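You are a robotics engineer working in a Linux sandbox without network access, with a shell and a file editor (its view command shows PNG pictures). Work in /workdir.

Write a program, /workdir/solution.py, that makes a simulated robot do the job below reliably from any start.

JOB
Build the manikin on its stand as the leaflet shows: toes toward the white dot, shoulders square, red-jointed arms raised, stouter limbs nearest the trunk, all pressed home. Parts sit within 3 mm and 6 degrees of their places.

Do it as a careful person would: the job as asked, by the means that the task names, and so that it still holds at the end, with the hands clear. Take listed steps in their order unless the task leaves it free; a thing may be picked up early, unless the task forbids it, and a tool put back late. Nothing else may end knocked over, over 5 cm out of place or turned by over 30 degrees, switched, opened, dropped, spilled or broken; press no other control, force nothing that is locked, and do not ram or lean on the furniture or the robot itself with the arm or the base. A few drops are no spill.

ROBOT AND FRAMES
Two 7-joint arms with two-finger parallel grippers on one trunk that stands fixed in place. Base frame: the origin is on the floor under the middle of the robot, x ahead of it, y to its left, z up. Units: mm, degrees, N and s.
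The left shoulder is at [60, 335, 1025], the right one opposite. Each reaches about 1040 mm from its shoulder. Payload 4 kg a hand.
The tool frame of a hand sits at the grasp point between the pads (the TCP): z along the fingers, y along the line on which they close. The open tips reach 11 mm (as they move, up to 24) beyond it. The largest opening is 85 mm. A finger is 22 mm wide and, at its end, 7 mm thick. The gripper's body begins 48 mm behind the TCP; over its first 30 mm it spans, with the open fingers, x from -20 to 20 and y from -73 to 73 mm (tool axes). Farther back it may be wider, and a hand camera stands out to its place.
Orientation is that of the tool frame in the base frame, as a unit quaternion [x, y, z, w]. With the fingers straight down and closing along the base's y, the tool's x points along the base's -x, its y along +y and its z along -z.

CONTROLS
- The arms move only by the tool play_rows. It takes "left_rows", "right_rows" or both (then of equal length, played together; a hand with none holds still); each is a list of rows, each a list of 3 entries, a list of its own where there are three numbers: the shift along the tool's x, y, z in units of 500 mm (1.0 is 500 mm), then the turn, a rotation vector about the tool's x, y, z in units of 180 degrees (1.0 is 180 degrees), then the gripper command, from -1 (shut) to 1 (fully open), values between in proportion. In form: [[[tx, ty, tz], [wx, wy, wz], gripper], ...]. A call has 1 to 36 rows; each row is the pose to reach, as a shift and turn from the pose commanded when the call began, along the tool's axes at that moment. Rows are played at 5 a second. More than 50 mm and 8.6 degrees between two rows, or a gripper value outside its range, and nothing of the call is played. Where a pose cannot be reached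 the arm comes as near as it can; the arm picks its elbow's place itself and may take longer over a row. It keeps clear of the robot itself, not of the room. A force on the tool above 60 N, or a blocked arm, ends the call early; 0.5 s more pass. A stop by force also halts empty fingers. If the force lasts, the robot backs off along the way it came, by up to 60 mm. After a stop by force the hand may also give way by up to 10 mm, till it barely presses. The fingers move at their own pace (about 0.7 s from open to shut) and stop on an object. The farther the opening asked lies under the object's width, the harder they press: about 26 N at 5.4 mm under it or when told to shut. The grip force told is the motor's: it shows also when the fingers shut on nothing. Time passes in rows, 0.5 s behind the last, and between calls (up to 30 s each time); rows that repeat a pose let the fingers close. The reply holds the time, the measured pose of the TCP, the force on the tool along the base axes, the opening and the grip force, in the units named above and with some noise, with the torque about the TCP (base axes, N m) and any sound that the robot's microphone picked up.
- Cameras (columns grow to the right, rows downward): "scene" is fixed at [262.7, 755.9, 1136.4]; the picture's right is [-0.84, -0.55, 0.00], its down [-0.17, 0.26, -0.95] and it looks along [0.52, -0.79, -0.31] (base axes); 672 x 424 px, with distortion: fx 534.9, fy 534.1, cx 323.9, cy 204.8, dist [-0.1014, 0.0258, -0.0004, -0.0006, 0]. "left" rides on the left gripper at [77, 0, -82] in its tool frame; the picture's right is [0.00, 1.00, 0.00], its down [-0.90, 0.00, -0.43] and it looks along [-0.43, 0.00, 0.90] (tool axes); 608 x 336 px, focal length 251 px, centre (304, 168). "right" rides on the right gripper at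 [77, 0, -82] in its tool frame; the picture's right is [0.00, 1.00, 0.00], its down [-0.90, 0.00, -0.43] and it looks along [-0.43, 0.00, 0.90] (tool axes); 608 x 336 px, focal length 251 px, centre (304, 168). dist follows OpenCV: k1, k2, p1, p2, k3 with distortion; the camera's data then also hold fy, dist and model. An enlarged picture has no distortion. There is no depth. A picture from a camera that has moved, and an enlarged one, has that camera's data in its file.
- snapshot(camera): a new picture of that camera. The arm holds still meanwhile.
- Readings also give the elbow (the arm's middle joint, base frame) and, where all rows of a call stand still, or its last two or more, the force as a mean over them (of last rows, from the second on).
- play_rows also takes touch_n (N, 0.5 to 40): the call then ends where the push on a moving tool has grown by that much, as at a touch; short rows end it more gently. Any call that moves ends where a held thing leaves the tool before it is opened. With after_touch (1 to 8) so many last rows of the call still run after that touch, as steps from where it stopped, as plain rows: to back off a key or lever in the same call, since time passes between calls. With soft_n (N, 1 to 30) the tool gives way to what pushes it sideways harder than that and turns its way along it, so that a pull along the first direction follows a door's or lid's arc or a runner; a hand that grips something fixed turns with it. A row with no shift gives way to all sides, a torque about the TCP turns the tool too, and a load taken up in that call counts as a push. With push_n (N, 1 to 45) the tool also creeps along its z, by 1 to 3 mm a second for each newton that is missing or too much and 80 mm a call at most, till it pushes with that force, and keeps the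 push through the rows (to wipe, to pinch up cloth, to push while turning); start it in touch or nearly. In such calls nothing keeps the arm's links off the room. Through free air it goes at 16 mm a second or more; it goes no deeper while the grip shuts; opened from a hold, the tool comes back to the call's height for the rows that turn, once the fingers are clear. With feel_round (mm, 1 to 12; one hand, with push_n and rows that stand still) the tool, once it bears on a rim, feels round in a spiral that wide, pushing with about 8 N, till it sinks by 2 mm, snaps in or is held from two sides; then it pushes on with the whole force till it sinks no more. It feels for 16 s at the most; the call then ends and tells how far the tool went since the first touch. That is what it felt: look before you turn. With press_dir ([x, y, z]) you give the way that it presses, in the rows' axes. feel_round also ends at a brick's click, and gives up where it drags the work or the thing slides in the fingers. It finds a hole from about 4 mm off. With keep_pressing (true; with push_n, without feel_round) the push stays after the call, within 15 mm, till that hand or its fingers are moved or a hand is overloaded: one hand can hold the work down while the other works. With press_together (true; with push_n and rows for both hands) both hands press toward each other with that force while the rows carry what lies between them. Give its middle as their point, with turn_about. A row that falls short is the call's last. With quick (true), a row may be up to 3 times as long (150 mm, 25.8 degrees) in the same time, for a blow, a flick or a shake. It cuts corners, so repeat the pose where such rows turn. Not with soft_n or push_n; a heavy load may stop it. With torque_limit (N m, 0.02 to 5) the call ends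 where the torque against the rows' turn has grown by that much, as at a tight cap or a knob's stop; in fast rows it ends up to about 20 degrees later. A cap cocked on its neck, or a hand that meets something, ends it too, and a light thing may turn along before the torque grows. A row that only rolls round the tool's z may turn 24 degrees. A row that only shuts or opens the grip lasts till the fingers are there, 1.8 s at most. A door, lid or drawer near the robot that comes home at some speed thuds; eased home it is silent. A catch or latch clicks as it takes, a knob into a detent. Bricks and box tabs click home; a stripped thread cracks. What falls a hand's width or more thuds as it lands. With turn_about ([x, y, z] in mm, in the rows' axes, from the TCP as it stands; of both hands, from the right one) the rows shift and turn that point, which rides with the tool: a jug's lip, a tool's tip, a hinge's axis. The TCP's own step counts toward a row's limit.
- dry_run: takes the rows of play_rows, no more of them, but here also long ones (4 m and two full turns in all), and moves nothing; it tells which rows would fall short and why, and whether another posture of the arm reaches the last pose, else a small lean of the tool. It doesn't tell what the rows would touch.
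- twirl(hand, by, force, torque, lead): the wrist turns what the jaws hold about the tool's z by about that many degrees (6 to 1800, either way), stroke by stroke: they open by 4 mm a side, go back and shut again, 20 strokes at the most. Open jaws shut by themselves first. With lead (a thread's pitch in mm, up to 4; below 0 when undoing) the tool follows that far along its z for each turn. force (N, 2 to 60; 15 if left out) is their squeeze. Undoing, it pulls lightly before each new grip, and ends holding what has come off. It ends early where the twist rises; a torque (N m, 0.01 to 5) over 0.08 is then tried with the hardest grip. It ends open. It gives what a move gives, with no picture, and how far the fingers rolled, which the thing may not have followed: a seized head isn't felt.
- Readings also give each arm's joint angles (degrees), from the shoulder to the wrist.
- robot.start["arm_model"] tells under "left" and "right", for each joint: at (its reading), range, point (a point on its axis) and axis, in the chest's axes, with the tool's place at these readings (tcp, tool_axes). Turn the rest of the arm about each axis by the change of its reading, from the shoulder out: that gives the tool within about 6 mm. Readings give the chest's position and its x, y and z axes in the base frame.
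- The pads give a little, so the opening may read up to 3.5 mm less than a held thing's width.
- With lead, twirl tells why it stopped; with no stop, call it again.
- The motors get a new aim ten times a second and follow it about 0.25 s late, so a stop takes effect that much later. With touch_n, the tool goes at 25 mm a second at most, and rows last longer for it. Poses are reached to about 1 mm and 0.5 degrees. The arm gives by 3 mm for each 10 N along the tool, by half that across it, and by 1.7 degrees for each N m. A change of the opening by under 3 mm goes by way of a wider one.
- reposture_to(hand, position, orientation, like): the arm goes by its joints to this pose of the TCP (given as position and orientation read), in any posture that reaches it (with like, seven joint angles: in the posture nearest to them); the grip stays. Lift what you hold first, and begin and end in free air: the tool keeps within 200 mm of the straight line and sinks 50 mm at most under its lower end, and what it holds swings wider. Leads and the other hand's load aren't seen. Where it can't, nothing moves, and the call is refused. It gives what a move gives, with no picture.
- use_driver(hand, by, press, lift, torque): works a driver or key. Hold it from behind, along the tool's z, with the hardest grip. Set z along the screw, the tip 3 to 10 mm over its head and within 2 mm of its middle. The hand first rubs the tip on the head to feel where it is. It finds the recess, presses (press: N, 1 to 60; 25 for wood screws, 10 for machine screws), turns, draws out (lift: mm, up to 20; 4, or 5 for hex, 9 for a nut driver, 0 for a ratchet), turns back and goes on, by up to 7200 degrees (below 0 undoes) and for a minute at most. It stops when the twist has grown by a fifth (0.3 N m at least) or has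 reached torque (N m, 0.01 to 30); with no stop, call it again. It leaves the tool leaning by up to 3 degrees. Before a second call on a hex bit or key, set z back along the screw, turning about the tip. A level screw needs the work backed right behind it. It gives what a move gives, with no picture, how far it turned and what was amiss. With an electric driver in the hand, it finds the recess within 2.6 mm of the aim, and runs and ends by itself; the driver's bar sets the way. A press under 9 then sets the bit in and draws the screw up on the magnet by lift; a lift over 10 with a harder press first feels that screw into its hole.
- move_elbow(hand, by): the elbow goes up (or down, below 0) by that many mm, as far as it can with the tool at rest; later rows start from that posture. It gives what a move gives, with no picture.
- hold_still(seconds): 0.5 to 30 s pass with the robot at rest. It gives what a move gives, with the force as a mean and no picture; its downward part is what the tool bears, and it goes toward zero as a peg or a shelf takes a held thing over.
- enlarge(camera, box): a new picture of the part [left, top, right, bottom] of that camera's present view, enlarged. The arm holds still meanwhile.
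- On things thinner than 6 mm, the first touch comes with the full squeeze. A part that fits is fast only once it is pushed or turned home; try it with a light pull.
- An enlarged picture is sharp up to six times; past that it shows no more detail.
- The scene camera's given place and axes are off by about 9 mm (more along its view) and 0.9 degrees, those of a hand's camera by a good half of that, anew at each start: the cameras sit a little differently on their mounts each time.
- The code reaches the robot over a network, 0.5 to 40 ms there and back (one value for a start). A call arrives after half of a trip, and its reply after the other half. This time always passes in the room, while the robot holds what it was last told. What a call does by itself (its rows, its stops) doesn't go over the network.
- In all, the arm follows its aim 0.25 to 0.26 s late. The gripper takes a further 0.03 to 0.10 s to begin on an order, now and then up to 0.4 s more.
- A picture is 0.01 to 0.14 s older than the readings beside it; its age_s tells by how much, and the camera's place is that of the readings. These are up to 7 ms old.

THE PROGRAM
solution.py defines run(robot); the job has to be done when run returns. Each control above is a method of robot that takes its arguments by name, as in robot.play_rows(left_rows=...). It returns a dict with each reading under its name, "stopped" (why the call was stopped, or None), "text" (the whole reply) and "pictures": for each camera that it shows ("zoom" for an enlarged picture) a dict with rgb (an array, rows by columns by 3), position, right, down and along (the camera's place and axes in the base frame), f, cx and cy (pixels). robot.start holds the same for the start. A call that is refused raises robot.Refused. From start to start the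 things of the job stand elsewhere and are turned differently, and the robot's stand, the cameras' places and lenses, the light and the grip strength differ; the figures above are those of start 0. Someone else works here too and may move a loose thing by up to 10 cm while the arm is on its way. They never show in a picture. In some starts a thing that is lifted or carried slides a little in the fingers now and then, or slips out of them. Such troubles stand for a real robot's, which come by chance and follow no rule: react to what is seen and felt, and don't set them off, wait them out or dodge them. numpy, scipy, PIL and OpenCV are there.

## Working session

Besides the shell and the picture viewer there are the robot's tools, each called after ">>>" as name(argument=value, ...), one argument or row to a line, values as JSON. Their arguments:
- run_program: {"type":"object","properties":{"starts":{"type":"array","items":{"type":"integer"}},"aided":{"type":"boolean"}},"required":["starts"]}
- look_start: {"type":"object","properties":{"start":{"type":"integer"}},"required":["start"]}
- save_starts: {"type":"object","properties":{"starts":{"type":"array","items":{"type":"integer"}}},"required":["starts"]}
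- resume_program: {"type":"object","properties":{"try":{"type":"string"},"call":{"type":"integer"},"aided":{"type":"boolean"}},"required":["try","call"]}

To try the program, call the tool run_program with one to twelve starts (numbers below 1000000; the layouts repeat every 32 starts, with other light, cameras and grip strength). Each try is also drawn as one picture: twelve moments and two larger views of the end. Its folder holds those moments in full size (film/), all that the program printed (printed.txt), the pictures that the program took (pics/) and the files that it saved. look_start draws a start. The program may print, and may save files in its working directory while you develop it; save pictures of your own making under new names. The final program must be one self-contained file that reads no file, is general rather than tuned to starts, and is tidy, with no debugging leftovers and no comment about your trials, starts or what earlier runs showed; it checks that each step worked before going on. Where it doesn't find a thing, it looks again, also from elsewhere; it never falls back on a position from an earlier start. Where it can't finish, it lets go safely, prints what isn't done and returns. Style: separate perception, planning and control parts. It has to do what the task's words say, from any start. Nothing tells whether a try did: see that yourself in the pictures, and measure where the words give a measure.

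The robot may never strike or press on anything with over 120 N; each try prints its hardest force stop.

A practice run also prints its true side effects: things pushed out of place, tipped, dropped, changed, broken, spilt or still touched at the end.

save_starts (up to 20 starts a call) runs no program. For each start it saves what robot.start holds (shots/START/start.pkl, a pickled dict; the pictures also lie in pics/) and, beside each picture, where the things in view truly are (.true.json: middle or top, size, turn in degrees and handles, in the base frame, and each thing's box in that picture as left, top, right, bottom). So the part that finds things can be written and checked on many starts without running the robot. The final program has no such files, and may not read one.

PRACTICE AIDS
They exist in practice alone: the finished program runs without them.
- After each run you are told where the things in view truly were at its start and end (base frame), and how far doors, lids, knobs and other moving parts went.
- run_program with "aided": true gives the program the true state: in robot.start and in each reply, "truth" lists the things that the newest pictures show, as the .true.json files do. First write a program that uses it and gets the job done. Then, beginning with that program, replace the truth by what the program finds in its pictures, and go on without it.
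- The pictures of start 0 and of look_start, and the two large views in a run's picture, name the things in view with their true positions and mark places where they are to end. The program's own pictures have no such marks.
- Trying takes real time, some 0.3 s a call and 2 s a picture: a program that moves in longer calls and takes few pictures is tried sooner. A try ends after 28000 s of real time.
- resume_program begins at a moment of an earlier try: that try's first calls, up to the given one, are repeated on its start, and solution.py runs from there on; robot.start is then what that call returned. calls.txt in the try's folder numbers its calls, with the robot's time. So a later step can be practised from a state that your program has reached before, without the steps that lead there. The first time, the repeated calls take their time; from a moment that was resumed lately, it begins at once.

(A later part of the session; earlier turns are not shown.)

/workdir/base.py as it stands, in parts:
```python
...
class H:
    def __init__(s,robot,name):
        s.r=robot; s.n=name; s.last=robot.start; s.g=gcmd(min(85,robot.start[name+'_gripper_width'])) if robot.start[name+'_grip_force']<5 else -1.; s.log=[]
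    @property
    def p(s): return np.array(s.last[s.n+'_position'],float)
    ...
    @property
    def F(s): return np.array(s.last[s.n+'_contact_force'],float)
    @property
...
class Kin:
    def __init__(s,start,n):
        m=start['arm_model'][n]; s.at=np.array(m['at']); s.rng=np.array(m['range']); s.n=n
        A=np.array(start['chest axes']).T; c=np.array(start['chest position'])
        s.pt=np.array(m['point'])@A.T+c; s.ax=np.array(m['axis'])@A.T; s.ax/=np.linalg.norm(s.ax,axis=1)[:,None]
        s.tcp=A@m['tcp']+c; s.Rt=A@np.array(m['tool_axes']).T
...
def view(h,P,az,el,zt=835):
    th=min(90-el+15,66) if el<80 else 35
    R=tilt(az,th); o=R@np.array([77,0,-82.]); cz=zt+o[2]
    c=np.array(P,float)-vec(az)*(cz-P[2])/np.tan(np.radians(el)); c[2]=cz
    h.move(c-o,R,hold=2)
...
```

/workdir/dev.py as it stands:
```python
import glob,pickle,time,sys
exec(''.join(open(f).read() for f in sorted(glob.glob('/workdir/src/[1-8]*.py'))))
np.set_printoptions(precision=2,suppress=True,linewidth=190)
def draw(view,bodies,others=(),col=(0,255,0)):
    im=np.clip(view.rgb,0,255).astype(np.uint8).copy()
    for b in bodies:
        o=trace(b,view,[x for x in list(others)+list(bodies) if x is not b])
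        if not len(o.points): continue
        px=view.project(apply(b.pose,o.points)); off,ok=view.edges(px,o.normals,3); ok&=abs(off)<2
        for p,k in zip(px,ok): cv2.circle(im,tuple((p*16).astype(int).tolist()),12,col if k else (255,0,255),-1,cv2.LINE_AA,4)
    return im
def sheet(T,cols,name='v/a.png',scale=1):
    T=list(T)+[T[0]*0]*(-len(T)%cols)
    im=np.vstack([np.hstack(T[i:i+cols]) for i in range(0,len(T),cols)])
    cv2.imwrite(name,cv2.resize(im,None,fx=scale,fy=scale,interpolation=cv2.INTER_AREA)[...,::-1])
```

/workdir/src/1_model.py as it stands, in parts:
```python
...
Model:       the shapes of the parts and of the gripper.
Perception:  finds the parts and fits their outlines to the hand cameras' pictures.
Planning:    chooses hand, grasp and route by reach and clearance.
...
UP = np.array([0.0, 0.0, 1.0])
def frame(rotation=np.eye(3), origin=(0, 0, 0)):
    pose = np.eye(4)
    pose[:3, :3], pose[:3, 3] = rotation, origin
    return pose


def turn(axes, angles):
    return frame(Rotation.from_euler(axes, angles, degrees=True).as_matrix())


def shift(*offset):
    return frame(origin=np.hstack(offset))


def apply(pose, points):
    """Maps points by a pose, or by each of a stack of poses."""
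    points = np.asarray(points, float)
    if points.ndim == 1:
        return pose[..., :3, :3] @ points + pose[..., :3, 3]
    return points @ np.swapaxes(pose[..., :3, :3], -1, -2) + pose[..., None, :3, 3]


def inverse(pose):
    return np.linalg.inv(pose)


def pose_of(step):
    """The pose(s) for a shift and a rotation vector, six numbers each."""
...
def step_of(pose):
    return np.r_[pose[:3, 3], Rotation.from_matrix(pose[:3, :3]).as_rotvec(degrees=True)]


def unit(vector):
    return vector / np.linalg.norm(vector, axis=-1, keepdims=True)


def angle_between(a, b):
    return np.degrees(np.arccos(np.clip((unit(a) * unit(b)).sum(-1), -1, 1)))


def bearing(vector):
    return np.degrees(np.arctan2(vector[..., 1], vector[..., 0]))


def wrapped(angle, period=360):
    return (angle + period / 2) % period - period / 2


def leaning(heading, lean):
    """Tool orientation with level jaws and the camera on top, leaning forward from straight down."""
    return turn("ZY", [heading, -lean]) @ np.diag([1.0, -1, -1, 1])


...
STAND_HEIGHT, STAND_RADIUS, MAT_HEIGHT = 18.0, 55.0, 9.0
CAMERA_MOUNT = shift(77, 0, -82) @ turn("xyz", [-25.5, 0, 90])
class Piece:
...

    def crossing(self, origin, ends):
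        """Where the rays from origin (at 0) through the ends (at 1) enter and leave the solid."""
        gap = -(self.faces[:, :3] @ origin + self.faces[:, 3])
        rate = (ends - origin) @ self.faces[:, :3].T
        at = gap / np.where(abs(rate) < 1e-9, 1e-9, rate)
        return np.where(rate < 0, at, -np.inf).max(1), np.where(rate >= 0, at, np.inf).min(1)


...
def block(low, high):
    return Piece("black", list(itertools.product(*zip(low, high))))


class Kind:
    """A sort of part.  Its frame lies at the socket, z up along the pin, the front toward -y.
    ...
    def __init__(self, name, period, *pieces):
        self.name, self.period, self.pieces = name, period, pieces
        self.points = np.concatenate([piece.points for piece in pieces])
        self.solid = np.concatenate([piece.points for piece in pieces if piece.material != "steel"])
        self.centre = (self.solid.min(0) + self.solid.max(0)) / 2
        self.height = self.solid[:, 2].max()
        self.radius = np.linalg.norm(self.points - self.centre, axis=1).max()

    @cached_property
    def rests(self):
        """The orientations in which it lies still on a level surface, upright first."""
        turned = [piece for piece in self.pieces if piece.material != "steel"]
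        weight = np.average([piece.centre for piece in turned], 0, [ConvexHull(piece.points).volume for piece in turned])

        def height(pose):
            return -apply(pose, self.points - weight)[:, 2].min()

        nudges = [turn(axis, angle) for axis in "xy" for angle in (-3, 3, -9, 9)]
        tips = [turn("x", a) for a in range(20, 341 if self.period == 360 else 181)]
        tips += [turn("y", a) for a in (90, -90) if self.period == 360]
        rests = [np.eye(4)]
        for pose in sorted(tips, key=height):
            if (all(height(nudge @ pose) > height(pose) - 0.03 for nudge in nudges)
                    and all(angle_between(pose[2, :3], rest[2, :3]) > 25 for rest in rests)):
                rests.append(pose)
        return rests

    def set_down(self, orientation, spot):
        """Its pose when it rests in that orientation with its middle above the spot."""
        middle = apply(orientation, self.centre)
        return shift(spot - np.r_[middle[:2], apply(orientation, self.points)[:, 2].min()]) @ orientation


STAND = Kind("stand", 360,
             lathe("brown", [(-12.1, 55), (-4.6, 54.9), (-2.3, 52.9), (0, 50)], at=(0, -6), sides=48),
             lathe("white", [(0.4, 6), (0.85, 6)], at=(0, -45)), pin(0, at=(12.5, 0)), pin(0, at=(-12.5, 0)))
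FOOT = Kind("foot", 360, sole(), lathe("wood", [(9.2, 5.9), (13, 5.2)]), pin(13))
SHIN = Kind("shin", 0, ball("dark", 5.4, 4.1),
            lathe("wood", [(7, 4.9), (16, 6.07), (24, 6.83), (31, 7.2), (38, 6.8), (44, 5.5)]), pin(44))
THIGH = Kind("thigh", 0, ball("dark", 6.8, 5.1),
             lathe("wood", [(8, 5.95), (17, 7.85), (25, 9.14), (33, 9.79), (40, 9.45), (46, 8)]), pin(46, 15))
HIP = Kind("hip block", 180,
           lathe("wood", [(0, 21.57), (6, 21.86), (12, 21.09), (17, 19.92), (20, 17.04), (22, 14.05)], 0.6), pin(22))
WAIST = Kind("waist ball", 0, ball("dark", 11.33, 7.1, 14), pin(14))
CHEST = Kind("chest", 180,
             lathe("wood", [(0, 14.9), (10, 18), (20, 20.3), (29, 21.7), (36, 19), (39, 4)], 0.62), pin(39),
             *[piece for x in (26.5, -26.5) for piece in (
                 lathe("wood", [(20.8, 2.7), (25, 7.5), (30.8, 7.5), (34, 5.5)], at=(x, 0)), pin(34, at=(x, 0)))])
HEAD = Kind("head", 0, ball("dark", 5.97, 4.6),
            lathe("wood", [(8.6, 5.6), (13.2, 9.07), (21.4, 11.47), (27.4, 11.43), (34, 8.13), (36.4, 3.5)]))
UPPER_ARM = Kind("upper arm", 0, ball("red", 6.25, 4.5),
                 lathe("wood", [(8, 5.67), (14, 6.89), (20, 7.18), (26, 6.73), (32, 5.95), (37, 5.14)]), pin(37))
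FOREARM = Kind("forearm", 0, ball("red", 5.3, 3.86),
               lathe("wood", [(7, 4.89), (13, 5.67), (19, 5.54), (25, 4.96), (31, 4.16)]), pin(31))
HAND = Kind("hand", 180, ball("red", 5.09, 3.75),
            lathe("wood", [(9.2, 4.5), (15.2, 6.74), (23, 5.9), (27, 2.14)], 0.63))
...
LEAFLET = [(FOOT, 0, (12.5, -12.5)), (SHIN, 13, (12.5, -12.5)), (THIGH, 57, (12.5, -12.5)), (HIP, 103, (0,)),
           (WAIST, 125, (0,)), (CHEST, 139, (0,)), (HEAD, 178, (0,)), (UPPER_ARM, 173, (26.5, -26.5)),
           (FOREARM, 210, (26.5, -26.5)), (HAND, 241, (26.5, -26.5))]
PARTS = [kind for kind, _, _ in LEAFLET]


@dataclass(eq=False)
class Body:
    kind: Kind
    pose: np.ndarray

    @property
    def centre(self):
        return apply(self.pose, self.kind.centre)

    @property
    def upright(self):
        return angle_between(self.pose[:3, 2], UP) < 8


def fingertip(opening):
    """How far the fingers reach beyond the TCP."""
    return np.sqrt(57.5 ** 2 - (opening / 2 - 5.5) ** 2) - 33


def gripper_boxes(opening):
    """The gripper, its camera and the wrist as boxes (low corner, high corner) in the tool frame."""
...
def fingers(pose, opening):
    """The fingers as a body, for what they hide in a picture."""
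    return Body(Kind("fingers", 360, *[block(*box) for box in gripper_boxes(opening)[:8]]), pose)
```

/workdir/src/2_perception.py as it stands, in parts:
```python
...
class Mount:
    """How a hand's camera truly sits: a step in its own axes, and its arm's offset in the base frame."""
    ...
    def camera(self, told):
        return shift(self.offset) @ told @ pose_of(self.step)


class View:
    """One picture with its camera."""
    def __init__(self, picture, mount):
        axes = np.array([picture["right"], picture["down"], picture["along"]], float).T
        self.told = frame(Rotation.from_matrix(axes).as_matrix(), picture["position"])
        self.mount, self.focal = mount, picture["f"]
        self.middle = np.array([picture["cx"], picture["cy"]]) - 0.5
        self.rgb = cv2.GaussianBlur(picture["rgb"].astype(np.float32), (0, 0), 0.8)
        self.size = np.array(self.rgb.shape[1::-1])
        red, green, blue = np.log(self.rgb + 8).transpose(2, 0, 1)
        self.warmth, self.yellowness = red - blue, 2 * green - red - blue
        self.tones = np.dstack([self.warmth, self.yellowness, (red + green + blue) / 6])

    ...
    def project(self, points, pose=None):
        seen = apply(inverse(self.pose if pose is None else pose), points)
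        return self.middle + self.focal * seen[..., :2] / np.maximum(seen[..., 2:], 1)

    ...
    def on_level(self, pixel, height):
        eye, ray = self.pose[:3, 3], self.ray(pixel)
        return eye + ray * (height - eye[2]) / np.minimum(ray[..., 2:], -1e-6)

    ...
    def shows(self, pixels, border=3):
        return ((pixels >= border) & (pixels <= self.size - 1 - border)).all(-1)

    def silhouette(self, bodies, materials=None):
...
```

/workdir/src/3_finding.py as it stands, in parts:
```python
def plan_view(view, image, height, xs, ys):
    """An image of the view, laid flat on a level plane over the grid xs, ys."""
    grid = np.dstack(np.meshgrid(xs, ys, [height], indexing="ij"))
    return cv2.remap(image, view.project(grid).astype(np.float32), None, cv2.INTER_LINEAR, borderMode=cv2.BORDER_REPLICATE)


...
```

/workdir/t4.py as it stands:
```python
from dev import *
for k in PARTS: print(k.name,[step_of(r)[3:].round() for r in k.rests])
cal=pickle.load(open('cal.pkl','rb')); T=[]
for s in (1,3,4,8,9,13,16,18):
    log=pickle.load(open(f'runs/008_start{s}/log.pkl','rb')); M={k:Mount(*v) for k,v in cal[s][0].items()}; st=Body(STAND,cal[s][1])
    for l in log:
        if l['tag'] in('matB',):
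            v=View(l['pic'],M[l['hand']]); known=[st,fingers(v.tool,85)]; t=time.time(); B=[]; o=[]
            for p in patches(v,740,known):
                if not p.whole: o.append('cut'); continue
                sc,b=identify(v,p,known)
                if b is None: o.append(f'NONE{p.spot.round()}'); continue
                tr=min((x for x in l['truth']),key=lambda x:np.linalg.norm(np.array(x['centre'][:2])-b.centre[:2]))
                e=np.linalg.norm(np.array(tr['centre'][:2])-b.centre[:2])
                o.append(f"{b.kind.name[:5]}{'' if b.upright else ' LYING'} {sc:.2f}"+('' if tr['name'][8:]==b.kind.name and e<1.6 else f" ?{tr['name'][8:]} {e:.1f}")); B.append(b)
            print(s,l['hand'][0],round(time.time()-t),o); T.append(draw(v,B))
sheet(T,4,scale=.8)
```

View /workdir/v/a.png

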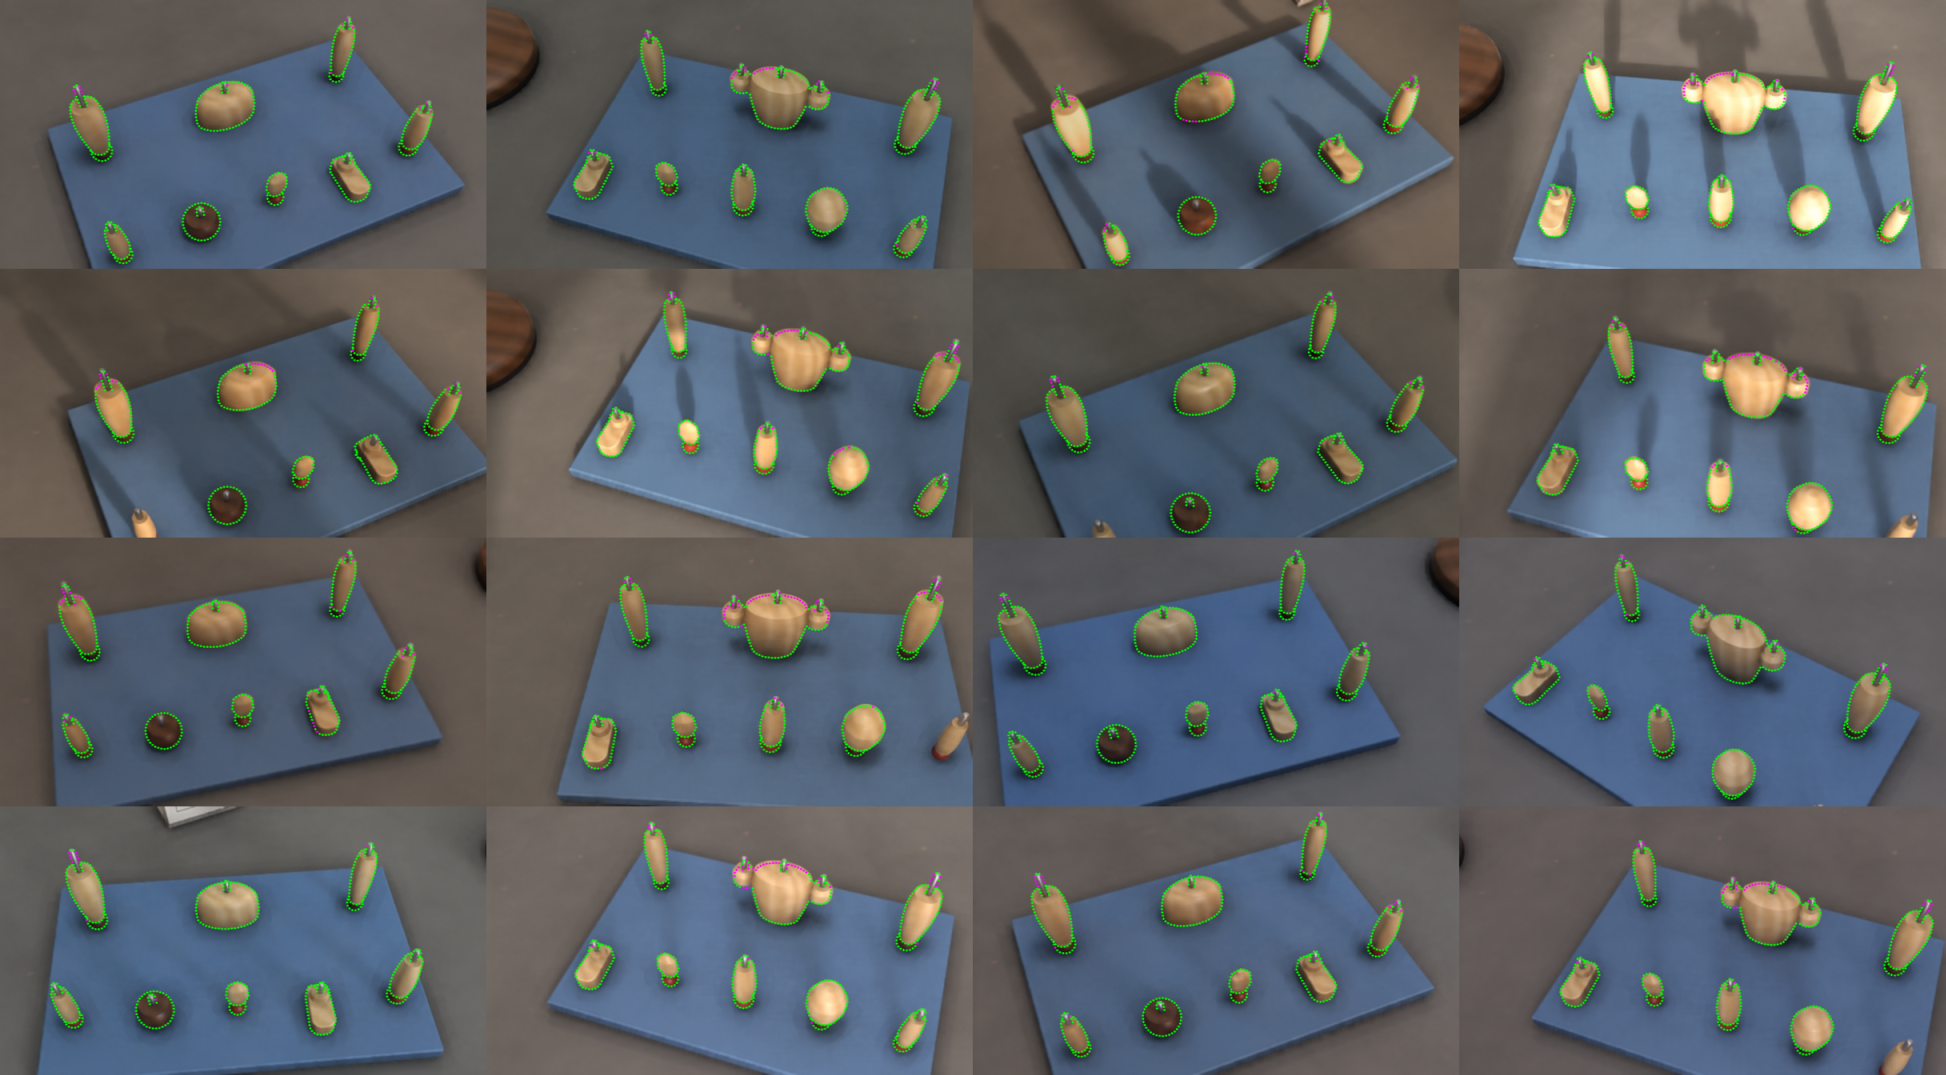

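```bash
cd /workdir; python - <<'E'
s=open('src/1_model.py').read()
a=s.index("        def height(pose):"); b=s.index("    def set_down")
s=s[:a]+'''        rests = [np.eye(4)]
        for axis in "xy" if self.period == 360 else "x":
            heights = np.array([-apply(turn(axis, a), self.points - weight)[:, 2].min() for a in range(360)])
            for angle in range(20, 341 if self.period == 360 else 181):
                around = np.roll(heights, 20 - angle)[:41] - heights[angle]
                sideways = axis == "x" or abs(wrapped(angle - 90, 180)) < 10
                if sideways and around.argmin() == 20 and min(around[:20].max(), around[21:].max()) > 0.1:
                    rests.append(turn(axis, angle))
        return rests

'''+s[b:]
s=s.replace('''for piece in turned])


''','''for piece in turned])
''')
s=s.replace('''def fingertip(''','''@dataclass
class Ground:
    """What parts rest on: the table's height, the mats and the stand."""
    table: float
    stand: Body
    mats: list = field(default_factory=list)

    def level(self, points, margin=0.0):
        """The height of the ground under these points, with the raised things grown by the margin."""
        level = np.full(np.shape(points)[:-1], self.table)
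        for mat in self.mats:
            on = (abs(apply(inverse(mat.pose), points)[..., :2]) < mat.kind.points[:, :2].max(0) + margin).all(-1)
            level = np.where(on, self.table + MAT_HEIGHT, level)
        on = np.linalg.norm((points - self.stand.centre)[..., :2], axis=-1) < STAND_RADIUS + margin
        return np.where(on, self.table + STAND_HEIGHT, level)


def fingertip(''')
open('src/1_model.py','w').write(s)
s=open('src/3_finding.py').read()
a=s.index("@dataclass\nclass Patch")
s=s[:a]+'''def find_mats(view, table):
    """The blue mats that lie wholly in the view."""
    xs, ys = np.arange(540, 960, 2.0), np.arange(-560, 560, 2.0)
    warmth = plan_view(view, view.warmth, table + MAT_HEIGHT, xs, ys)
    blue = cv2.morphologyEx((warmth < np.median(warmth) - 0.27).astype(np.uint8), cv2.MORPH_OPEN, np.ones((5, 5), np.uint8))
    for contour in cv2.findContours(blue, cv2.RETR_EXTERNAL, cv2.CHAIN_APPROX_SIMPLE)[0]:
        (row, column), (length, width), angle = cv2.minAreaRect(contour[..., ::-1].copy())
        pose = shift(xs[0] + 2 * row, ys[0] + 2 * column, table) @ turn("z", angle)
        mat = Body(Kind("mat", 180, block((-length, -width, 0), (length, width, MAT_HEIGHT))), pose)
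        if min(length, width) > 40 and view.shows(view.project(apply(pose, mat.kind.points))).all():
            yield mat


@dataclass
class Patch:
    """A patch of wood colour in a view: its pixels, their middle, and about where that lies."""
    rows: np.ndarray
    columns: np.ndarray
    pixel: np.ndarray
    spot: np.ndarray
    whole: bool


def patches(view, ground, known):
    """The patches of wood colour, of a part's size, that the known bodies don't explain."""
    scale = view.scale(view.on_level(view.size / 2, ground.table))
    window = np.ones((int(50 * scale) | 1,) * 2, np.uint8)
    backdrop = cv2.morphologyEx(cv2.medianBlur(view.warmth, 5), cv2.MORPH_OPEN, window)
    wood = (view.warmth - backdrop > 0.22 + 0.35 * np.clip(-backdrop, 0, 1)) | (view.rgb[..., :2].min(2) > 245)
    brush = np.ones((3, 3), np.uint8)
    wood &= cv2.dilate(view.silhouette(known).astype(np.uint8), brush, iterations=int(scale) + 1) == 0
    count, labels, boxes, middles = cv2.connectedComponentsWithStats(cv2.morphologyEx(wood.astype(np.uint8), cv2.MORPH_OPEN, brush))
    for label in range(1, count):
        left, top, width, height, area = boxes[label]
        spot = view.on_level(middles[label], ground.table + 22)
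        if 45 < area / view.scale(spot) ** 2 < 4000:
            rows, columns = np.nonzero(labels == label)
            if np.percentile(view.warmth[rows, columns], 85) > 0.25:
                whole = view.shows(np.array([[left, top], [left + width, top + height]]), 2).all()
                yield Patch(rows, columns, middles[label], spot, whole)


def overlap(body, view, patch):
    """How well a body's silhouette covers a patch, and its pose slid along the ground to where it does so best."""
    corner = np.array([patch.columns.min(), patch.rows.min()]) - 40
    drawn = np.zeros((np.ptp(patch.rows) + 80, np.ptp(patch.columns) + 80), np.uint8)
    for piece in body.kind.pieces[::-1]:
        hull = cv2.convexHull(((view.project(apply(body.pose, piece.points)) - corner) * 8).astype(np.int32))
        cv2.fillConvexPoly(drawn, hull, 1 if piece.material == "steel" else 2, shift=3)
    moments = cv2.moments((drawn == 2).astype(np.uint8))
    middle = np.array([moments["m10"], moments["m01"]]) / max(moments["m00"], 1)
    move = (patch.pixel - corner - middle).round().astype(int)
    covered = np.roll(drawn, move[::-1], (0, 1))[patch.rows - corner[1], patch.columns - corner[0]]
    slide = view.on_level(patch.pixel, body.centre[2]) - view.on_level(middle + corner, body.centre[2])
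    return (covered == 2).sum() / (moments["m00"] + (covered == 0).sum()), shift(slide) @ body.pose


def rest_on(ground, kind, orientation, view, pixel):
    """A body in that orientation, resting on the ground where its middle shows at the pixel."""
    rise = apply(kind.set_down(orientation, np.zeros(3)), kind.centre)[2]
    for level in ground.table + np.array([STAND_HEIGHT, MAT_HEIGHT, 0]):
        spot = view.on_level(pixel, level + rise) - rise * UP
        if ground.level(spot) >= level - 0.1:
            break
    return Body(kind, kind.set_down(orientation, spot))


def identify(view, patch, ground, others):
    """The part, standing or lying, that explains a patch best, with a score; None where none does."""
    guesses = []
    for kind in PARTS:
        for index, rest in enumerate(kind.rests):
            headings = range(0, 360 if index else max(kind.period, 1), 15)
            tried = [(*overlap(rest_on(ground, kind, turn("z", heading) @ rest, view, patch.pixel), view, patch), kind)
                     for heading in headings]
            tried.sort(key=lambda guess: -guess[0])
            guesses += [(share - 0.03 * (index > 0), pose, kind) for share, pose, kind in tried[:1 + (kind is FOOT)]]
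    guesses.sort(key=lambda guess: -guess[0])
    results = []
    for share, pose, kind in guesses[:5]:
        if share > max(0.5, guesses[0][0] - 0.1):
            body = Body(kind, pose)
            lean = 0 if body.upright else 3
            found = fit(body, [view], [1, 1, 0.3, lean, lean, 6 if kind.period or lean else 0], others)
            if found.good:
                results.append((found.support[0] + overlap(found.body, view, patch)[0] - 0.02 * lean, found.body))
    return max(results, key=lambda result: result[0], default=(0, None))


'''
open('src/3_finding.py','w').write(s)
s=open('t4.py').read()
s=s.replace("        if l['tag'] in('matB',):","        if l['tag']=='wideB': G=Ground(740.,st,list(find_mats(View(l['pic'],M[l['hand']]),740))); print([(step_of(m.pose).round()[[0,1,5]],m.kind.points.max(0).round()*2) for m in G.mats],end=' ')\n        if l['tag'] in('matB',):").replace("patches(v,740,","patches(v,G,").replace("identify(v,p,known)","identify(v,p,G,known)").replace("e<1.6 else","e<1.6 or e>45 else")
open('t4.py','w').write(s)
E
python t4.py | sed 's/array//g'
```

```text
foot [([0., 0., 0.]), ([90.,  0.,  0.]), ([151.,   0.,   0.]), ([-119.,   -0.,   -0.]), ([-90.,  -0.,  -0.]), ([ 0., 90.,  0.]), ([ -0., -90.,  -0.])]
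shin [([0., 0., 0.]), ([86.,  0.,  0.])]
thigh [([0., 0., 0.]), ([84.,  0.,  0.])]
hip block [([0., 0., 0.]), ([98.,  0.,  0.])]
waist ball [([0., 0., 0.])]
chest [([0., 0., 0.]), ([82.,  0.,  0.])]
head [([0., 0., 0.]), ([74.,  0.,  0.]), ([180.,   0.,   0.])]
upper arm [([0., 0., 0.]), ([88.,  0.,  0.])]
forearm [([0., 0., 0.]), ([91.,  0.,  0.])]
hand [([0., 0., 0.]), ([94.,  0.,  0.])]
[(([715., 279.,   9.]), ([164., 240.,  18.]))] 1 l 8 ['shin 1.85', 'hip b 1.96', 'thigh 1.88', 'upper 1.88', 'foot 1.97', 'hand 1.97', 'waist 1.97', 'forea 1.94']
[(([ 711., -305.,   87.]), ([240., 164.,  18.]))] 1 r 7 ['shin 1.87', 'chest 1.90', 'thigh 1.88', 'foot 1.93', 'hand 1.97', 'upper 1.97', 'head 1.98', 'forea 1.93']
[(([719., 265.,  15.]), ([166., 240.,  18.]))] 3 l 7 ['cut', 'shin 1.60 ?shin 1.6', 'hip b 1.94', 'upper 1.77', 'thigh 1.81', 'cut', 'foot 1.93', 'hand 1.94', 'waist 1.92', 'forea 1.90', 'cut']
[(([ 707., -296.,    9.]), ([164., 240.,  18.]))] 3 r 6 ['shin 1.87 ?shin 1.9', 'chest 1.84', 'thigh 1.86', 'upper 1.96', 'foot 1.96', 'head 1.96', 'hand 1.95', 'forea 1.95']
[(([700., 267.,  10.]), ([164., 240.,  18.]))] 4 l 7 ['shin 1.87', 'hip b 1.95', 'thigh 1.88', 'upper 1.89', 'foot 1.95', 'hand 1.92', 'waist 1.97', 'cut']
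[(([ 727., -311.,   86.]), ([240., 164.,  18.]))] 4 r 7 ['shin 1.86 ?shin 2.2', 'chest 1.86', 'thigh 1.84 ?thigh 2.0', 'foot 1.95', 'hand 1.94', 'upper 1.95', 'head 1.97', 'forea 1.93']
[(([700., 275.,  12.]), ([164., 240.,  18.]))] 8 l 7 ['shin 1.89', 'hip b 1.96', 'upper 1.89', 'thigh 1.89', 'foot 1.97', 'hand 1.95', 'waist 1.96', 'cut']
[(([ 703., -312.,   88.]), ([240., 164.,  18.]))] 8 r 6 ['shin 1.91', 'chest 1.90', 'thigh 1.90', 'foot 1.93', 'hand 1.95', 'upper 1.95', 'head 1.93', 'cut']
[(([725., 285.,  87.]), ([240., 164.,  18.]))] 9 l 7 ['shin 1.88', 'thigh 1.86', 'hip b 1.96', 'upper 1.91', 'foot 1.95', 'hand 1.95', 'waist 1.96', 'forea 1.93']
[(([ 713., -300.,   12.]), ([164., 240.,  18.]))] 9 r 6 ['shin 1.89', 'thigh 1.88', 'chest 1.88', 'cut', 'upper 1.98', 'head 1.96', 'hand 1.97', 'foot 1.96']
[(([722., 293.,   2.]), ([164., 240.,  18.]))] 13 l 6 ['shin 1.85', 'thigh 1.89', 'hip b 1.97', 'upper 1.87', 'foot 1.94', 'hand 1.95', 'waist 1.91', 'forea 1.94']
[(([ 700., -285.,   71.]), ([240., 162.,  18.]))] 13 r 5 ['shin 1.80', 'chest 1.94', 'foot 1.92', 'thigh 1.89', 'hand 1.95', 'upper 1.94', 'head 1.98']
[(([718., 288.,  80.]), ([242., 166.,  18.]))] 16 l 7 ['shin 1.91', 'thigh 1.82', 'hip b 1.98', 'upper 1.92', 'hand 1.97', 'forea 1.93', 'foot 1.97', 'waist 1.95']
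[(([ 721., -296.,   86.]), ([242., 166.,  18.]))] 16 r 7 ['shin 1.87', 'chest 1.85', 'thigh 1.84', 'foot 1.95', 'hand 1.97', 'upper 1.94', 'head 1.95', 'forea 1.93']
[(([714., 277.,   7.]), ([162., 240.,  18.]))] 18 l 7 ['shin 1.90', 'hip b 1.98', 'thigh 1.86', 'upper 1.90', 'foot 1.96', 'hand 1.96 ?hand 1.6', 'waist 1.96', 'forea 1.94']
[(([ 708., -308.,   85.]), ([240., 164.,  18.]))] 18 r 6 ['shin 1.85', 'chest 1.87', 'thigh 1.87', 'foot 1.95', 'hand 1.96', 'upper 1.95', 'head 1.96', 'cut']
```

```bash
cd /workdir; python - <<'E'
s=open('src/1_model.py').read()
s=s.replace('''    def crossing(self''','''    @cached_property
    def skin(self):
        """Points all over the surface, about 1.5 mm apart on a small piece."""
        spacing = max(1.5, self.radius / 14)
        corners = self.points[ConvexHull(self.points).simplices]
        shares = np.array([(a, b, 8 - a - b) for a in range(9) for b in range(9 - a)]) / 8
        points = (shares @ corners).reshape(-1, 3)
        return points[np.unique((points / spacing).round(), axis=0, return_index=True)[1]]

    def crossing(self''')
s=s.replace('''    @cached_property
    def rests(self):''','''    @cached_property
    def skin(self):
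        return np.concatenate([piece.skin for piece in self.pieces])

    @cached_property
    def rests(self):''')
s=s.replace('''PARTS = [kind for kind, _, _ in LEAFLET]
''','''PARTS = [kind for kind, _, _ in LEAFLET]

# Where on each part the pads should bear: front to back, and height.
GRIP_POINTS = {FOOT: [(-3, 7), (-8, 7)], SHIN: [(0, 31)], THIGH: [(0, 34)], HIP: [(0, 7.5)], WAIST: [(0, 7.4)],
               CHEST: [(0, 28)], HEAD: [(0, 24.4)], UPPER_ARM: [(0, 19.5)], FOREARM: [(0, 15)], HAND: [(0, 16)]}
''')
s=s.replace("gripper_boxes(opening)[:8]","gripper_boxes(opening)[:9]")
open('src/1_model.py','w').write(s)
E
cat > src/4_planning.py <<'E'
# ======================================================================== planning

SIDES = {"left": 1, "right": -1}
WRIST_LENGTH, LONGEST_REACH = 309.5, 724.0
OPEN_TO_PICK, OPEN_TO_RELEASE = 11.0, 3.5
BACK_OFF, STAND_OFF = 45.0, 27.0


def box_distance(points, boxes):
    outside = np.maximum(boxes[:, 0] - points[..., None, :], points[..., None, :] - boxes[:, 1])
    return np.linalg.norm(np.maximum(outside, 0), axis=-1) + np.minimum(outside.max(-1), 0)


def clearance(pose, boxes, bodies, ground, enough=6.0):
    """The smallest gap between boxes at that pose and the bodies or the ground, counted up to enough."""
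    corners = apply(pose, np.concatenate([np.where(high, boxes[:, 1], boxes[:, 0])
                                          for high in itertools.product((False, True), repeat=3)]))
    gap = min(enough, (corners[:, 2] - ground.level(corners, 6)).min())
    if gap < 0 or not bodies:
        return gap
    to_boxes = inverse(pose)
    rough = box_distance(apply(to_boxes, [body.centre for body in bodies]), boxes)
    for body, distances in zip(bodies, rough):
        near = distances - body.kind.radius < gap
        if near.any():
            gap = min(gap, box_distance(apply(to_boxes @ body.pose, body.kind.skin), boxes[near]).min())
    return gap


def wrist_of(tool):
    return tool[..., :3, 3] - WRIST_LENGTH * tool[..., :3, 2]


class Reach:
    """What tool poses suit an arm."""

    def __init__(self, side, shoulder):
        self.side, self.shoulder = side, shoulder

    def strain(self, tool):
        """A cost that grows as the arm stretches or twists, infinite out of reach."""
        stretch = np.linalg.norm(wrist_of(tool) - self.shoulder, axis=-1)
        toward = bearing(tool[..., :3, 3] - self.shoulder)
        twist = abs(wrapped(bearing(tool[..., :3, 1]) + 90 - toward))
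        sideways = abs(tool[..., 2, 1])
        cost = (np.maximum(stretch - 670, 0) / 40) ** 2 + (twist / 70) ** 2 + 10 * sideways
        possible = (stretch < LONGEST_REACH) & (stretch > 380) & (sideways < 0.3) & (tool[..., 2, 2] < -0.25)
        return np.where(possible, cost, np.inf)

    def home(self, height):
        return shift(600, 270 * self.side, height) @ leaning(-10 * self.side, 42)


@dataclass
class Grasp:
    """The tool's pose in the part's frame, the part's width there, and how much worse it is than the best."""
    tool: np.ndarray
    width: float
    cost: float


def grasps(kind, leans):
    """Ways to hold a part with the jaws closing square to its axis."""
    spins = {0: [0], 180: [0, 10, -10, 20, -20, 90], 360: [0, 180]}[kind.period]
    pad_points = [(0, 11), (0, 7), (5, 6), (7, 4), (-7, 4), (8, 3)]
    for spin, lean, (front, height), (across, depth) in itertools.product(spins, leans, GRIP_POINTS[kind], pad_points):
        tool = leaning(90 + spin, lean)
        along_jaws = kind.solid[abs(kind.solid[:, 2] - height) < 8] @ tool[:3, 1]
        width = np.ptp(along_jaws)
        skew = abs(wrapped(spin, 90))
        margin = min(11 - abs(across), depth) - width / 3 * np.sin(np.radians(skew))
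        cost = 0.4 * max(7 - margin, 0) + (skew / 14) ** 2 + ((lean - 42) / 15) ** 2 + 0.03 * abs(front)
        yield Grasp(shift(0, front, height) @ tool @ shift(-across, 0, depth - fingertip(width)), width, cost)


def alike(kind):
    """The turns that leave a part looking the same."""
    return np.array([turn("z", angle) for angle in range(0, 360, kind.period or 10)])


def tightness(gap):
    return np.inf if gap < 0.5 else 2.5 / gap - 2.5 / 6


def best_pose(reach, tools, gap_at):
    """Of these tool poses the one with the least strain and tightness: its cost and its index."""
    strains, best = reach.strain(tools), (np.inf, None)
    for index in np.argsort(strains):
        if strains[index] >= best[0]:
            break
        cost = strains[index] + tightness(gap_at(tools[index]))
        if cost < best[0]:
            best = cost, index
    return best


@dataclass
class Move:
    """One part's way: the hand, the grasp, and the part's pose as it is taken and as it is left."""
    hand: str
    part: Body
    grasp: Grasp
    taken: np.ndarray
    left: np.ndarray
    cost: float


def plan_move(reaches, part, goals, bodies, ground, leans, opening_there=OPEN_TO_RELEASE):
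    """The best way for either hand to bring a part to one of the goal poses, or None."""
    others = [body for body in bodies if body is not part]
    here, there = part.pose @ alike(part.kind), np.concatenate([goal @ alike(part.kind) for goal in goals])
    best = None
    for grasp in sorted(grasps(part.kind, leans), key=lambda grasp: grasp.cost):
        if best and grasp.cost >= best.cost:
            break

        def gap_here(tool):
            return min(clearance(tool, gripper_boxes(grasp.width + more), others, ground) for more in (0, OPEN_TO_PICK))

        def gap_there(tool):
            boxes = gripper_boxes(grasp.width + opening_there)
            return min(clearance(pose, boxes, others, ground) for pose in (tool, shift(5 * UP) @ tool, shift(11 * UP) @ tool))

        for hand, reach in reaches.items():
            cost, start = best_pose(reach, here @ grasp.tool, gap_here)
            if grasp.cost + cost < (best.cost if best else np.inf):
                more, end = best_pose(reach, there @ grasp.tool, gap_there)
                if grasp.cost + cost + more < (best.cost if best else np.inf):
                    best = Move(hand, part, grasp, here[start], there[end], grasp.cost + cost + more)
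    return best


def between(start, end, step=35.0, twist=7.5):
    """Poses along the straight way from start to end, without start."""
    change = step_of(inverse(start) @ end)
    count = int(np.ceil(max(np.linalg.norm(change[:3]) / step, np.linalg.norm(change[3:]) / twist, 1)))
    return list(start @ pose_of(np.arange(1, count + 1)[:, None] / count * change))


def at_height(pose, height):
    return shift(max(height - pose[2, 3], 0) * UP) @ pose


def route(reach, start, end, opening, bodies, ground, held=None):
    """Waypoints from start to end that keep the hand, and the body it holds (in the tool frame), clear."""
    boxes = gripper_boxes(opening)

    def gap_at(tool):
        gap = clearance(tool, boxes, bodies, ground, 14)
        if held is not None:
            bounds = np.array([[held.kind.points.min(0), held.kind.points.max(0)]])
            gap = min(gap, clearance(tool @ held.pose, bounds, bodies, ground, 14))
        return gap

    def shortfall(way):
        poses = [pose for a, b in zip([start] + way, way) for pose in between(a, b, 10, 5)]
        return max(min(14, *[gap - 1 + 0.2 * np.linalg.norm(pose[:3, 3] - last[:3, 3]) for last, gap in ends]) - gap_at(pose)
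                   for pose in poses)

    ends = [(start, gap_at(start)), (end, gap_at(end))]
    top = max(start[2, 3], end[2, 3])
    ways = [[end]]
    for rise in (0, 25, 55, 100):
        over = [at_height(start, top + rise), at_height(end, top + rise)]
        ways += [[over[0], end], [over[1], end], over + [end]]
    for rise in (0, 60, 130):
        ways.append([at_height(start, top + rise), reach.home(max(top + rise, ground.table + 150)), at_height(end, top + rise), end])
    tried = []
    for way in ways:
        tried.append(shortfall(way))
        if tried[-1] <= 0:
            return way
    return ways[int(np.argmin(tried))]


def looking_at(point, heading, lean, distance, above=0.0, aside=0.0, roll=0.0):
    """The tool pose from which the camera sees the point that far above and aside of its picture's middle."""
    tool = leaning(heading, lean) @ turn("z", roll)
    ray = unit(np.array([np.tan(np.radians(aside)), -np.tan(np.radians(above)), 1]))
    return shift(point - apply(tool @ CAMERA_MOUNT, ray * distance)) @ tool


def hands_apart(one, other):
    """The gap between two hands at these tool poses, each taken from its fingers to behind its wrist."""
    spine = np.array([[0, 0, z] for z in range(0, -400, -30)] + [[70, 0, -85]])
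    return np.linalg.norm(apply(one, spine)[:, None] - apply(other, spine), axis=2).min() - 120


def watching_pose(reach, point, table, busy=()):
    """A pose from which a hand sees the point from its own side, clear of the other hand's busy poses."""
    poses = []
    for distance, direction in ((250, 70), (260, 85), (290, 95), (340, 95), (420, 85)):
        tool = leaning(-reach.side * (direction - 45), 50)
        eye = point - apply(turn("z", -reach.side * direction), [distance, 0, 0])
        eye[2] = max(point[2] + 0.66 * distance, table + 215)
        poses.append(shift(eye - apply(tool, CAMERA_MOUNT[:3, 3])) @ tool)
        if all(hands_apart(poses[-1], pose) > 50 for pose in busy):
            break
    return poses[-1]


E
cat > src/5_control.py <<'E'
# ========================================================================= control

class Setback(Exception):
    """A step did not work; looking again and trying anew may help."""


class Arm:
    """One arm with its gripper and camera."""

    def __init__(self, robot, name):
        self.robot, self.name, self.reading = robot, name, robot.start
        model, chest = robot.start["arm_model"][name], frame(np.transpose(robot.start["chest axes"]), robot.start["chest position"])
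        self.joints = Joints(model, chest, SIDES[name])
        self.reach = Reach(SIDES[name], self.joints.points[1])
        self.mount, self.bias = Mount(), np.zeros(3)
        self.opening = 85.0
        self.sounds = []

    def read(self, what):
        return np.array(self.reading[f"{self.name}_{what}"], float)

    def note(self, reading):
        self.reading = reading
        self.sounds += [line for line in reading["text"].splitlines() if line.startswith("heard")]
        return reading["stopped"]

    @property
    def pose(self):
        """The tool's pose in the frame in which the cameras measure."""
        return frame(Rotation.from_quat(self.read("orientation")).as_matrix(), self.read("position") + self.bias)

    @property
    def width(self):
        return float(self.read("gripper_width"))

    @property
    def force(self):
        return self.read("contact_force")

    def rows(self, poses, start):
        steps = [step_of(inverse(start) @ pose) for pose in poses]
        return [[(step[:3] / 500).tolist(), (step[3:] / 180).tolist(), float(np.clip(self.opening / 42.5 - 1, -1, 1))]
                for step in steps]

    def play(self, poses, **options):
        return self.note(self.robot.play_rows(**{f"{self.name}_rows": self.rows(poses, self.pose)}, **options))

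    def follow(self, way, step=35.0, **options):
        """Moves along the waypoints; gives why it was stopped, if it was."""
        poses = [pose for a, b in zip([self.pose] + way, way) for pose in between(a, b, step)]
        while poses:
            batch, poses = poses[:18], poses[18:]
            if np.linalg.norm(batch[0][:3, 3] - self.pose[:3, 3]) > 48 or np.linalg.norm(step_of(inverse(self.pose) @ batch[0])[3:]) > 8.4:
                raise Setback(f"the {self.name} arm fell behind on its way")
            stopped = self.play(batch + batch[-1:], **options)
            if stopped:
                return stopped
        return None

    def go(self, *way, within=1.5, step=35.0):
        """Moves along the waypoints through free air, and makes sure that it has arrived."""
        way = list(way)
        for _ in range(3):
            stopped = self.follow(way, step)
            if stopped:
                raise Setback(f"the {self.name} arm was stopped: {stopped}")
            miss = step_of(inverse(self.pose) @ way[-1])
            if np.linalg.norm(miss[:3]) < within and np.linalg.norm(miss[3:]) < 1.5 * within:
                return
            if np.linalg.norm(miss[:3]) > 10 or np.linalg.norm(miss[3:]) > 6:
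                break
            way = way[-1:]
        if np.linalg.norm(miss[:3]) > within + 1 or np.linalg.norm(miss[3:]) > 3:
            raise Setback(f"the {self.name} arm does not reach its pose")

    def nudge(self, offset, **options):
        """A short shift in the base frame, from the pose last commanded."""
        poses = between(self.pose, shift(offset) @ self.pose, 4)
        return self.play(poses + poses[-1:] * (0 if options else 2), **options)

    def reposture(self, pose):
        """Goes to a pose by the joints, into the posture with the elbow up and out."""
        try:
            self.note(self.robot.reposture_to(hand=self.name, position=(pose[:3, 3] - self.bias).tolist(),
                                              orientation=Rotation.from_matrix(pose[:3, :3]).as_quat().tolist(),
                                              like=self.joints.solve(pose).tolist()))
        except self.robot.Refused as refusal:
            raise Setback(f"the {self.name} arm finds no posture: {refusal}")

    def set_fingers(self, opening):
        self.opening = float(np.clip(opening, 0, 85))
        self.play([self.pose] * 3)

    def feel(self):
        self.note(self.robot.hold_still(seconds=0.6))
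        return self.force

    def take_in(self, picture):
        view = View(picture, self.mount)
        self.bias = view.tool[:3, 3] - self.read("position")
        return view

    def snapshot(self):
        return self.take_in(self.robot.snapshot(camera=self.name)["pictures"][self.name])

    def zoom(self, points, margin=12.0):
        """An enlarged picture of these points with a margin in mm, or None if they are out of view."""
        whole = self.robot.start["pictures"][self.name]
        seen = apply(inverse(self.pose @ CAMERA_MOUNT @ pose_of(self.mount.step)), np.atleast_2d(points))
        if seen[:, 2].min() < 30:
            return None
        size = np.array(whole["rgb"].shape[1::-1])
        pixels = np.array([whole["cx"], whole["cy"]]) + whole["f"] * seen[:, :2] / seen[:, 2:]
        middle = (pixels.min(0) + pixels.max(0)) / 2
        if (middle < 0).any() or (middle > size).any():
            return None
        share = np.clip(((np.ptp(pixels, axis=0) + 2 * margin * whole["f"] / seen[:, 2].mean()) / size).max(), 1 / 6, 1)
        corner = np.clip(middle - share * size / 2, 0, size * (1 - share))
        box = np.r_[corner, corner + share * size].round().astype(int).tolist()
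        return self.take_in(self.robot.enlarge(camera=self.name, box=box)["pictures"]["zoom"])

    def give(self, force):
        """How far the arm gives under a force on the tool."""
        along = self.pose[:3, 2]
        return 0.15 * (force + along * (along @ force))


E
cat >> src/4_planning.py <<'E'
class Joints:
    """An arm's joints, to name the posture that it should take."""

    def __init__(self, model, chest, side):
        self.side, self.at, self.limits = side, np.array(model["at"]), np.transpose(model["range"])
        self.points, self.axes = apply(chest, model["point"]), unit(np.array(model["axis"]) @ chest[:3, :3].T)
        self.tool = chest @ frame(np.transpose(model["tool_axes"]), model["tcp"])

    def forward(self, angles):
        """The tool's pose and the joints' places."""
        pose, places = np.eye(4), []
        for point, axis, change in zip(self.points, self.axes, angles - self.at):
            places.append(apply(pose, point))
            pose = pose @ shift(point) @ pose_of(np.r_[0, 0, 0, axis * change]) @ shift(-point)
        return pose @ self.tool, places

    def solve(self, goal, swivel=40):
        """Joint angles for a tool pose with the elbow swung outward from straight up."""
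        def misses(angles):
            tool, (_, shoulder, _, elbow, _, wrist, _) = self.forward(angles)
            outward = unit(np.cross(UP, wrist - shoulder))
            upward = np.cross(unit(wrist - shoulder), outward)
            swung = np.degrees(np.arctan2((elbow - shoulder) @ outward * self.side, (elbow - shoulder) @ upward))
            return np.r_[step_of(inverse(goal) @ tool) * (1, 1, 1, 3, 3, 3), 0.1 * (swung - swivel)]

        tries = [least_squares(misses, [-20, 55, -55, 95, bend, 40, roll], bounds=self.limits, max_nfev=40)
                 for bend, roll in ((90, -70), (20, 90), (90, 140))]
        return min(tries, key=lambda result: round(result.cost, 1)).x


E
cat > t5.py <<'E'
from dev import *
import json
K={k.name:k for k in PARTS}
for s in map(int,sys.argv[1:]):
    t=json.load(open(f'shots/{s}/pics/000_scene.true.json')); t=t['things'] if 'things' in t else t
    st=[x for x in t if 'stand' in x['name']][0]; S=Body(STAND,shift(*st['centre'][:2],758)@turn('z',st['yaw'])@shift(0,6,0))
    loose=[Body(K[x['name'][8:]],shift(*x['centre'][:2],749)@turn('z',x['yaw'])@shift(0,7.3*('foot' in x['name']),0)) for x in t if x['name'][8:] in K]
    if len(loose)<16:
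        f=[b for b in loose if b.kind is FOOT and b.centre[1]<0]
        if f and sum(b.kind is HAND for b in loose)<2: loose.append(Body(HAND,f[0].pose@shift(50,-7.3,0)))
    mats=[]
    for sg,k in ((1,HIP),(-1,CHEST)):
        b=[b for b in loose if b.kind is k][0]; mats.append(Body(Kind('mat',180,block((-120,-80,0),(120,80,9))),b.pose@shift(0,-40,-9)))
    G=Ground(740.,S,mats); R={n:Reach(g,np.array([60,335*g,1025.])) for n,g in SIDES.items()}
    fig=[S]; print('start',s,st['centre'],st['yaw']+90,len(loose))
    for kind,h,xs in LEAFLET:
        xs=list(xs)
        while xs:
            t0=time.time()
            ms=[(plan_move(R,p,[S.pose@shift(x,0,h)],loose+fig,G,(35,45)),x) for p in loose if p.kind is kind for x in xs]
            ms=[m for m in ms if m[0]]
            if not ms: print('  NO PLAN',kind.name); fig.append(Body(kind,S.pose@shift(xs.pop(),0,h))); continue
            m,x=min(ms,key=lambda m:m[0].cost); xs.remove(x); loose.remove(m.part)
            a,b=m.taken@m.grasp.tool,m.left@m.grasp.tool
            print(f'  {kind.name:10} {m.hand:5} y{m.part.centre[1]:5.0f} x{x:5} az {bearing(a[:3,2]):4.0f} {bearing(b[:3,2]):4.0f} lean {angle_between(a[:3,2],-UP):.0f} gcost {m.grasp.cost:.1f} cost {m.cost:.1f} gap {clearance(a,gripper_boxes(m.grasp.width+11),loose+fig,G):.1f} {clearance(b,gripper_boxes(m.grasp.width+3.5),loose+fig,G):.1f} t {time.time()-t0:.1f}')
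            fig.append(Body(kind,m.left))
E
python t5.py 0 16
```

```text
start 0 [765.0, -31.0, 753.0] -21.0 16
  foot       left  y  202 x-12.5 az    8  -21 lean 35 gcost 1.5 cost 4.2 gap 1.8 1.5 t 0.3
  NO PLAN foot
  shin       left  y  174 x 12.5 az  -12  -31 lean 45 gcost 0.0 cost 0.0 gap 6.0 6.0 t 0.1
  shin       right y -224 x-12.5 az    5   69 lean 35 gcost 0.2 cost 0.9 gap 6.0 3.7 t 0.6
  thigh      right y -404 x 12.5 az   -5   19 lean 45 gcost 0.0 cost 0.0 gap 6.0 6.0 t 0.0
  thigh      left  y  353 x-12.5 az   -2  -81 lean 45 gcost 0.4 cost 1.6 gap 6.0 3.6 t 0.6
  hip block  left  y  263 x    0 az    8  -21 lean 45 gcost 1.2 cost 2.5 gap 3.2 3.8 t 0.0
  waist ball right y  302 x    0 az   28   39 lean 45 gcost 1.2 cost 2.6 gap 2.3 4.1 t 0.2
  chest      right y -314 x    0 az   -5  -21 lean 45 gcost 0.0 cost 0.4 gap 6.0 6.0 t 0.0
  head       right y -357 x    0 az   -5   19 lean 45 gcost 0.0 cost 0.0 gap 6.0 6.0 t 0.1
  upper arm  right y  154 x 26.5 az   38   69 lean 45 gcost 0.0 cost 0.6 gap 6.0 6.0 t 3.7
  upper arm  left  y -307 x-26.5 az  -35  -71 lean 45 gcost 1.2 cost 2.3 gap 3.9 5.2 t 1.1
  forearm    right y -407 x 26.5 az   -5   19 lean 35 gcost 0.2 cost 0.7 gap 3.2 4.8 t 0.2
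  forearm    left  y  352 x-26.5 az   -2  -21 lean 35 gcost 0.2 cost 0.7 gap 3.2 4.9 t 0.1
  hand       left  y  253 x-26.5 az    8  -21 lean 45 gcost 0.0 cost 0.5 gap 3.5 5.9 t 0.1
  hand       right y -257 x 26.5 az   -5  -21 lean 45 gcost 0.0 cost 0.8 gap 3.5 5.9 t 0.0
start 16 [754.0, 17.0, 753.0] -34.0 16
  foot       left  y  248 x 12.5 az  -10  -34 lean 35 gcost 1.5 cost 4.1 gap 1.8 1.5 t 0.1
  NO PLAN foot
  shin       left  y  193 x-12.5 az  -10  -24 lean 45 gcost 0.0 cost 0.0 gap 6.0 6.0 t 0.0
  shin       right y -209 x 12.5 az    6   46 lean 45 gcost 0.0 cost 0.1 gap 6.0 5.9 t 0.2
  thigh      right y -389 x 12.5 az   -4   26 lean 45 gcost 0.0 cost 0.0 gap 6.0 6.0 t 0.0
  thigh      left  y  370 x-12.5 az   -0  -84 lean 45 gcost 1.2 cost 2.4 gap 6.0 3.9 t 0.5
  hip block  left  y  282 x    0 az  -10  -34 lean 45 gcost 1.2 cost 2.4 gap 3.2 3.9 t 0.0
  waist ball left  y  345 x    0 az   -0    6 lean 45 gcost 1.2 cost 2.9 gap 2.3 2.9 t 0.1
  chest      right y -299 x    0 az    6  -24 lean 45 gcost 0.6 cost 1.1 gap 6.0 6.0 t 0.0
  head       right y -344 x    0 az   -4   26 lean 45 gcost 0.0 cost 0.0 gap 6.0 6.0 t 0.0
  upper arm  right y  198 x 26.5 az   40   56 lean 45 gcost 0.0 cost 0.3 gap 6.0 6.0 t 2.8
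  upper arm  left  y -294 x-26.5 az  -34  -74 lean 45 gcost 1.6 cost 3.2 gap 4.2 4.1 t 1.2
  forearm    right y -393 x-26.5 az   -4   26 lean 35 gcost 0.2 cost 0.7 gap 3.2 4.9 t 0.2
  forearm    left  y  394 x 26.5 az   10  -24 lean 35 gcost 0.2 cost 0.8 gap 3.2 4.8 t 0.0
  hand       left  y  296 x 26.5 az  -10  -34 lean 45 gcost 0.0 cost 0.4 gap 3.5 5.8 t 0.1
  hand       left  y -243 x-26.5 az   -4  -34 lean 45 gcost 0.0 cost 0.9 gap 3.5 5.9 t 0.0
```

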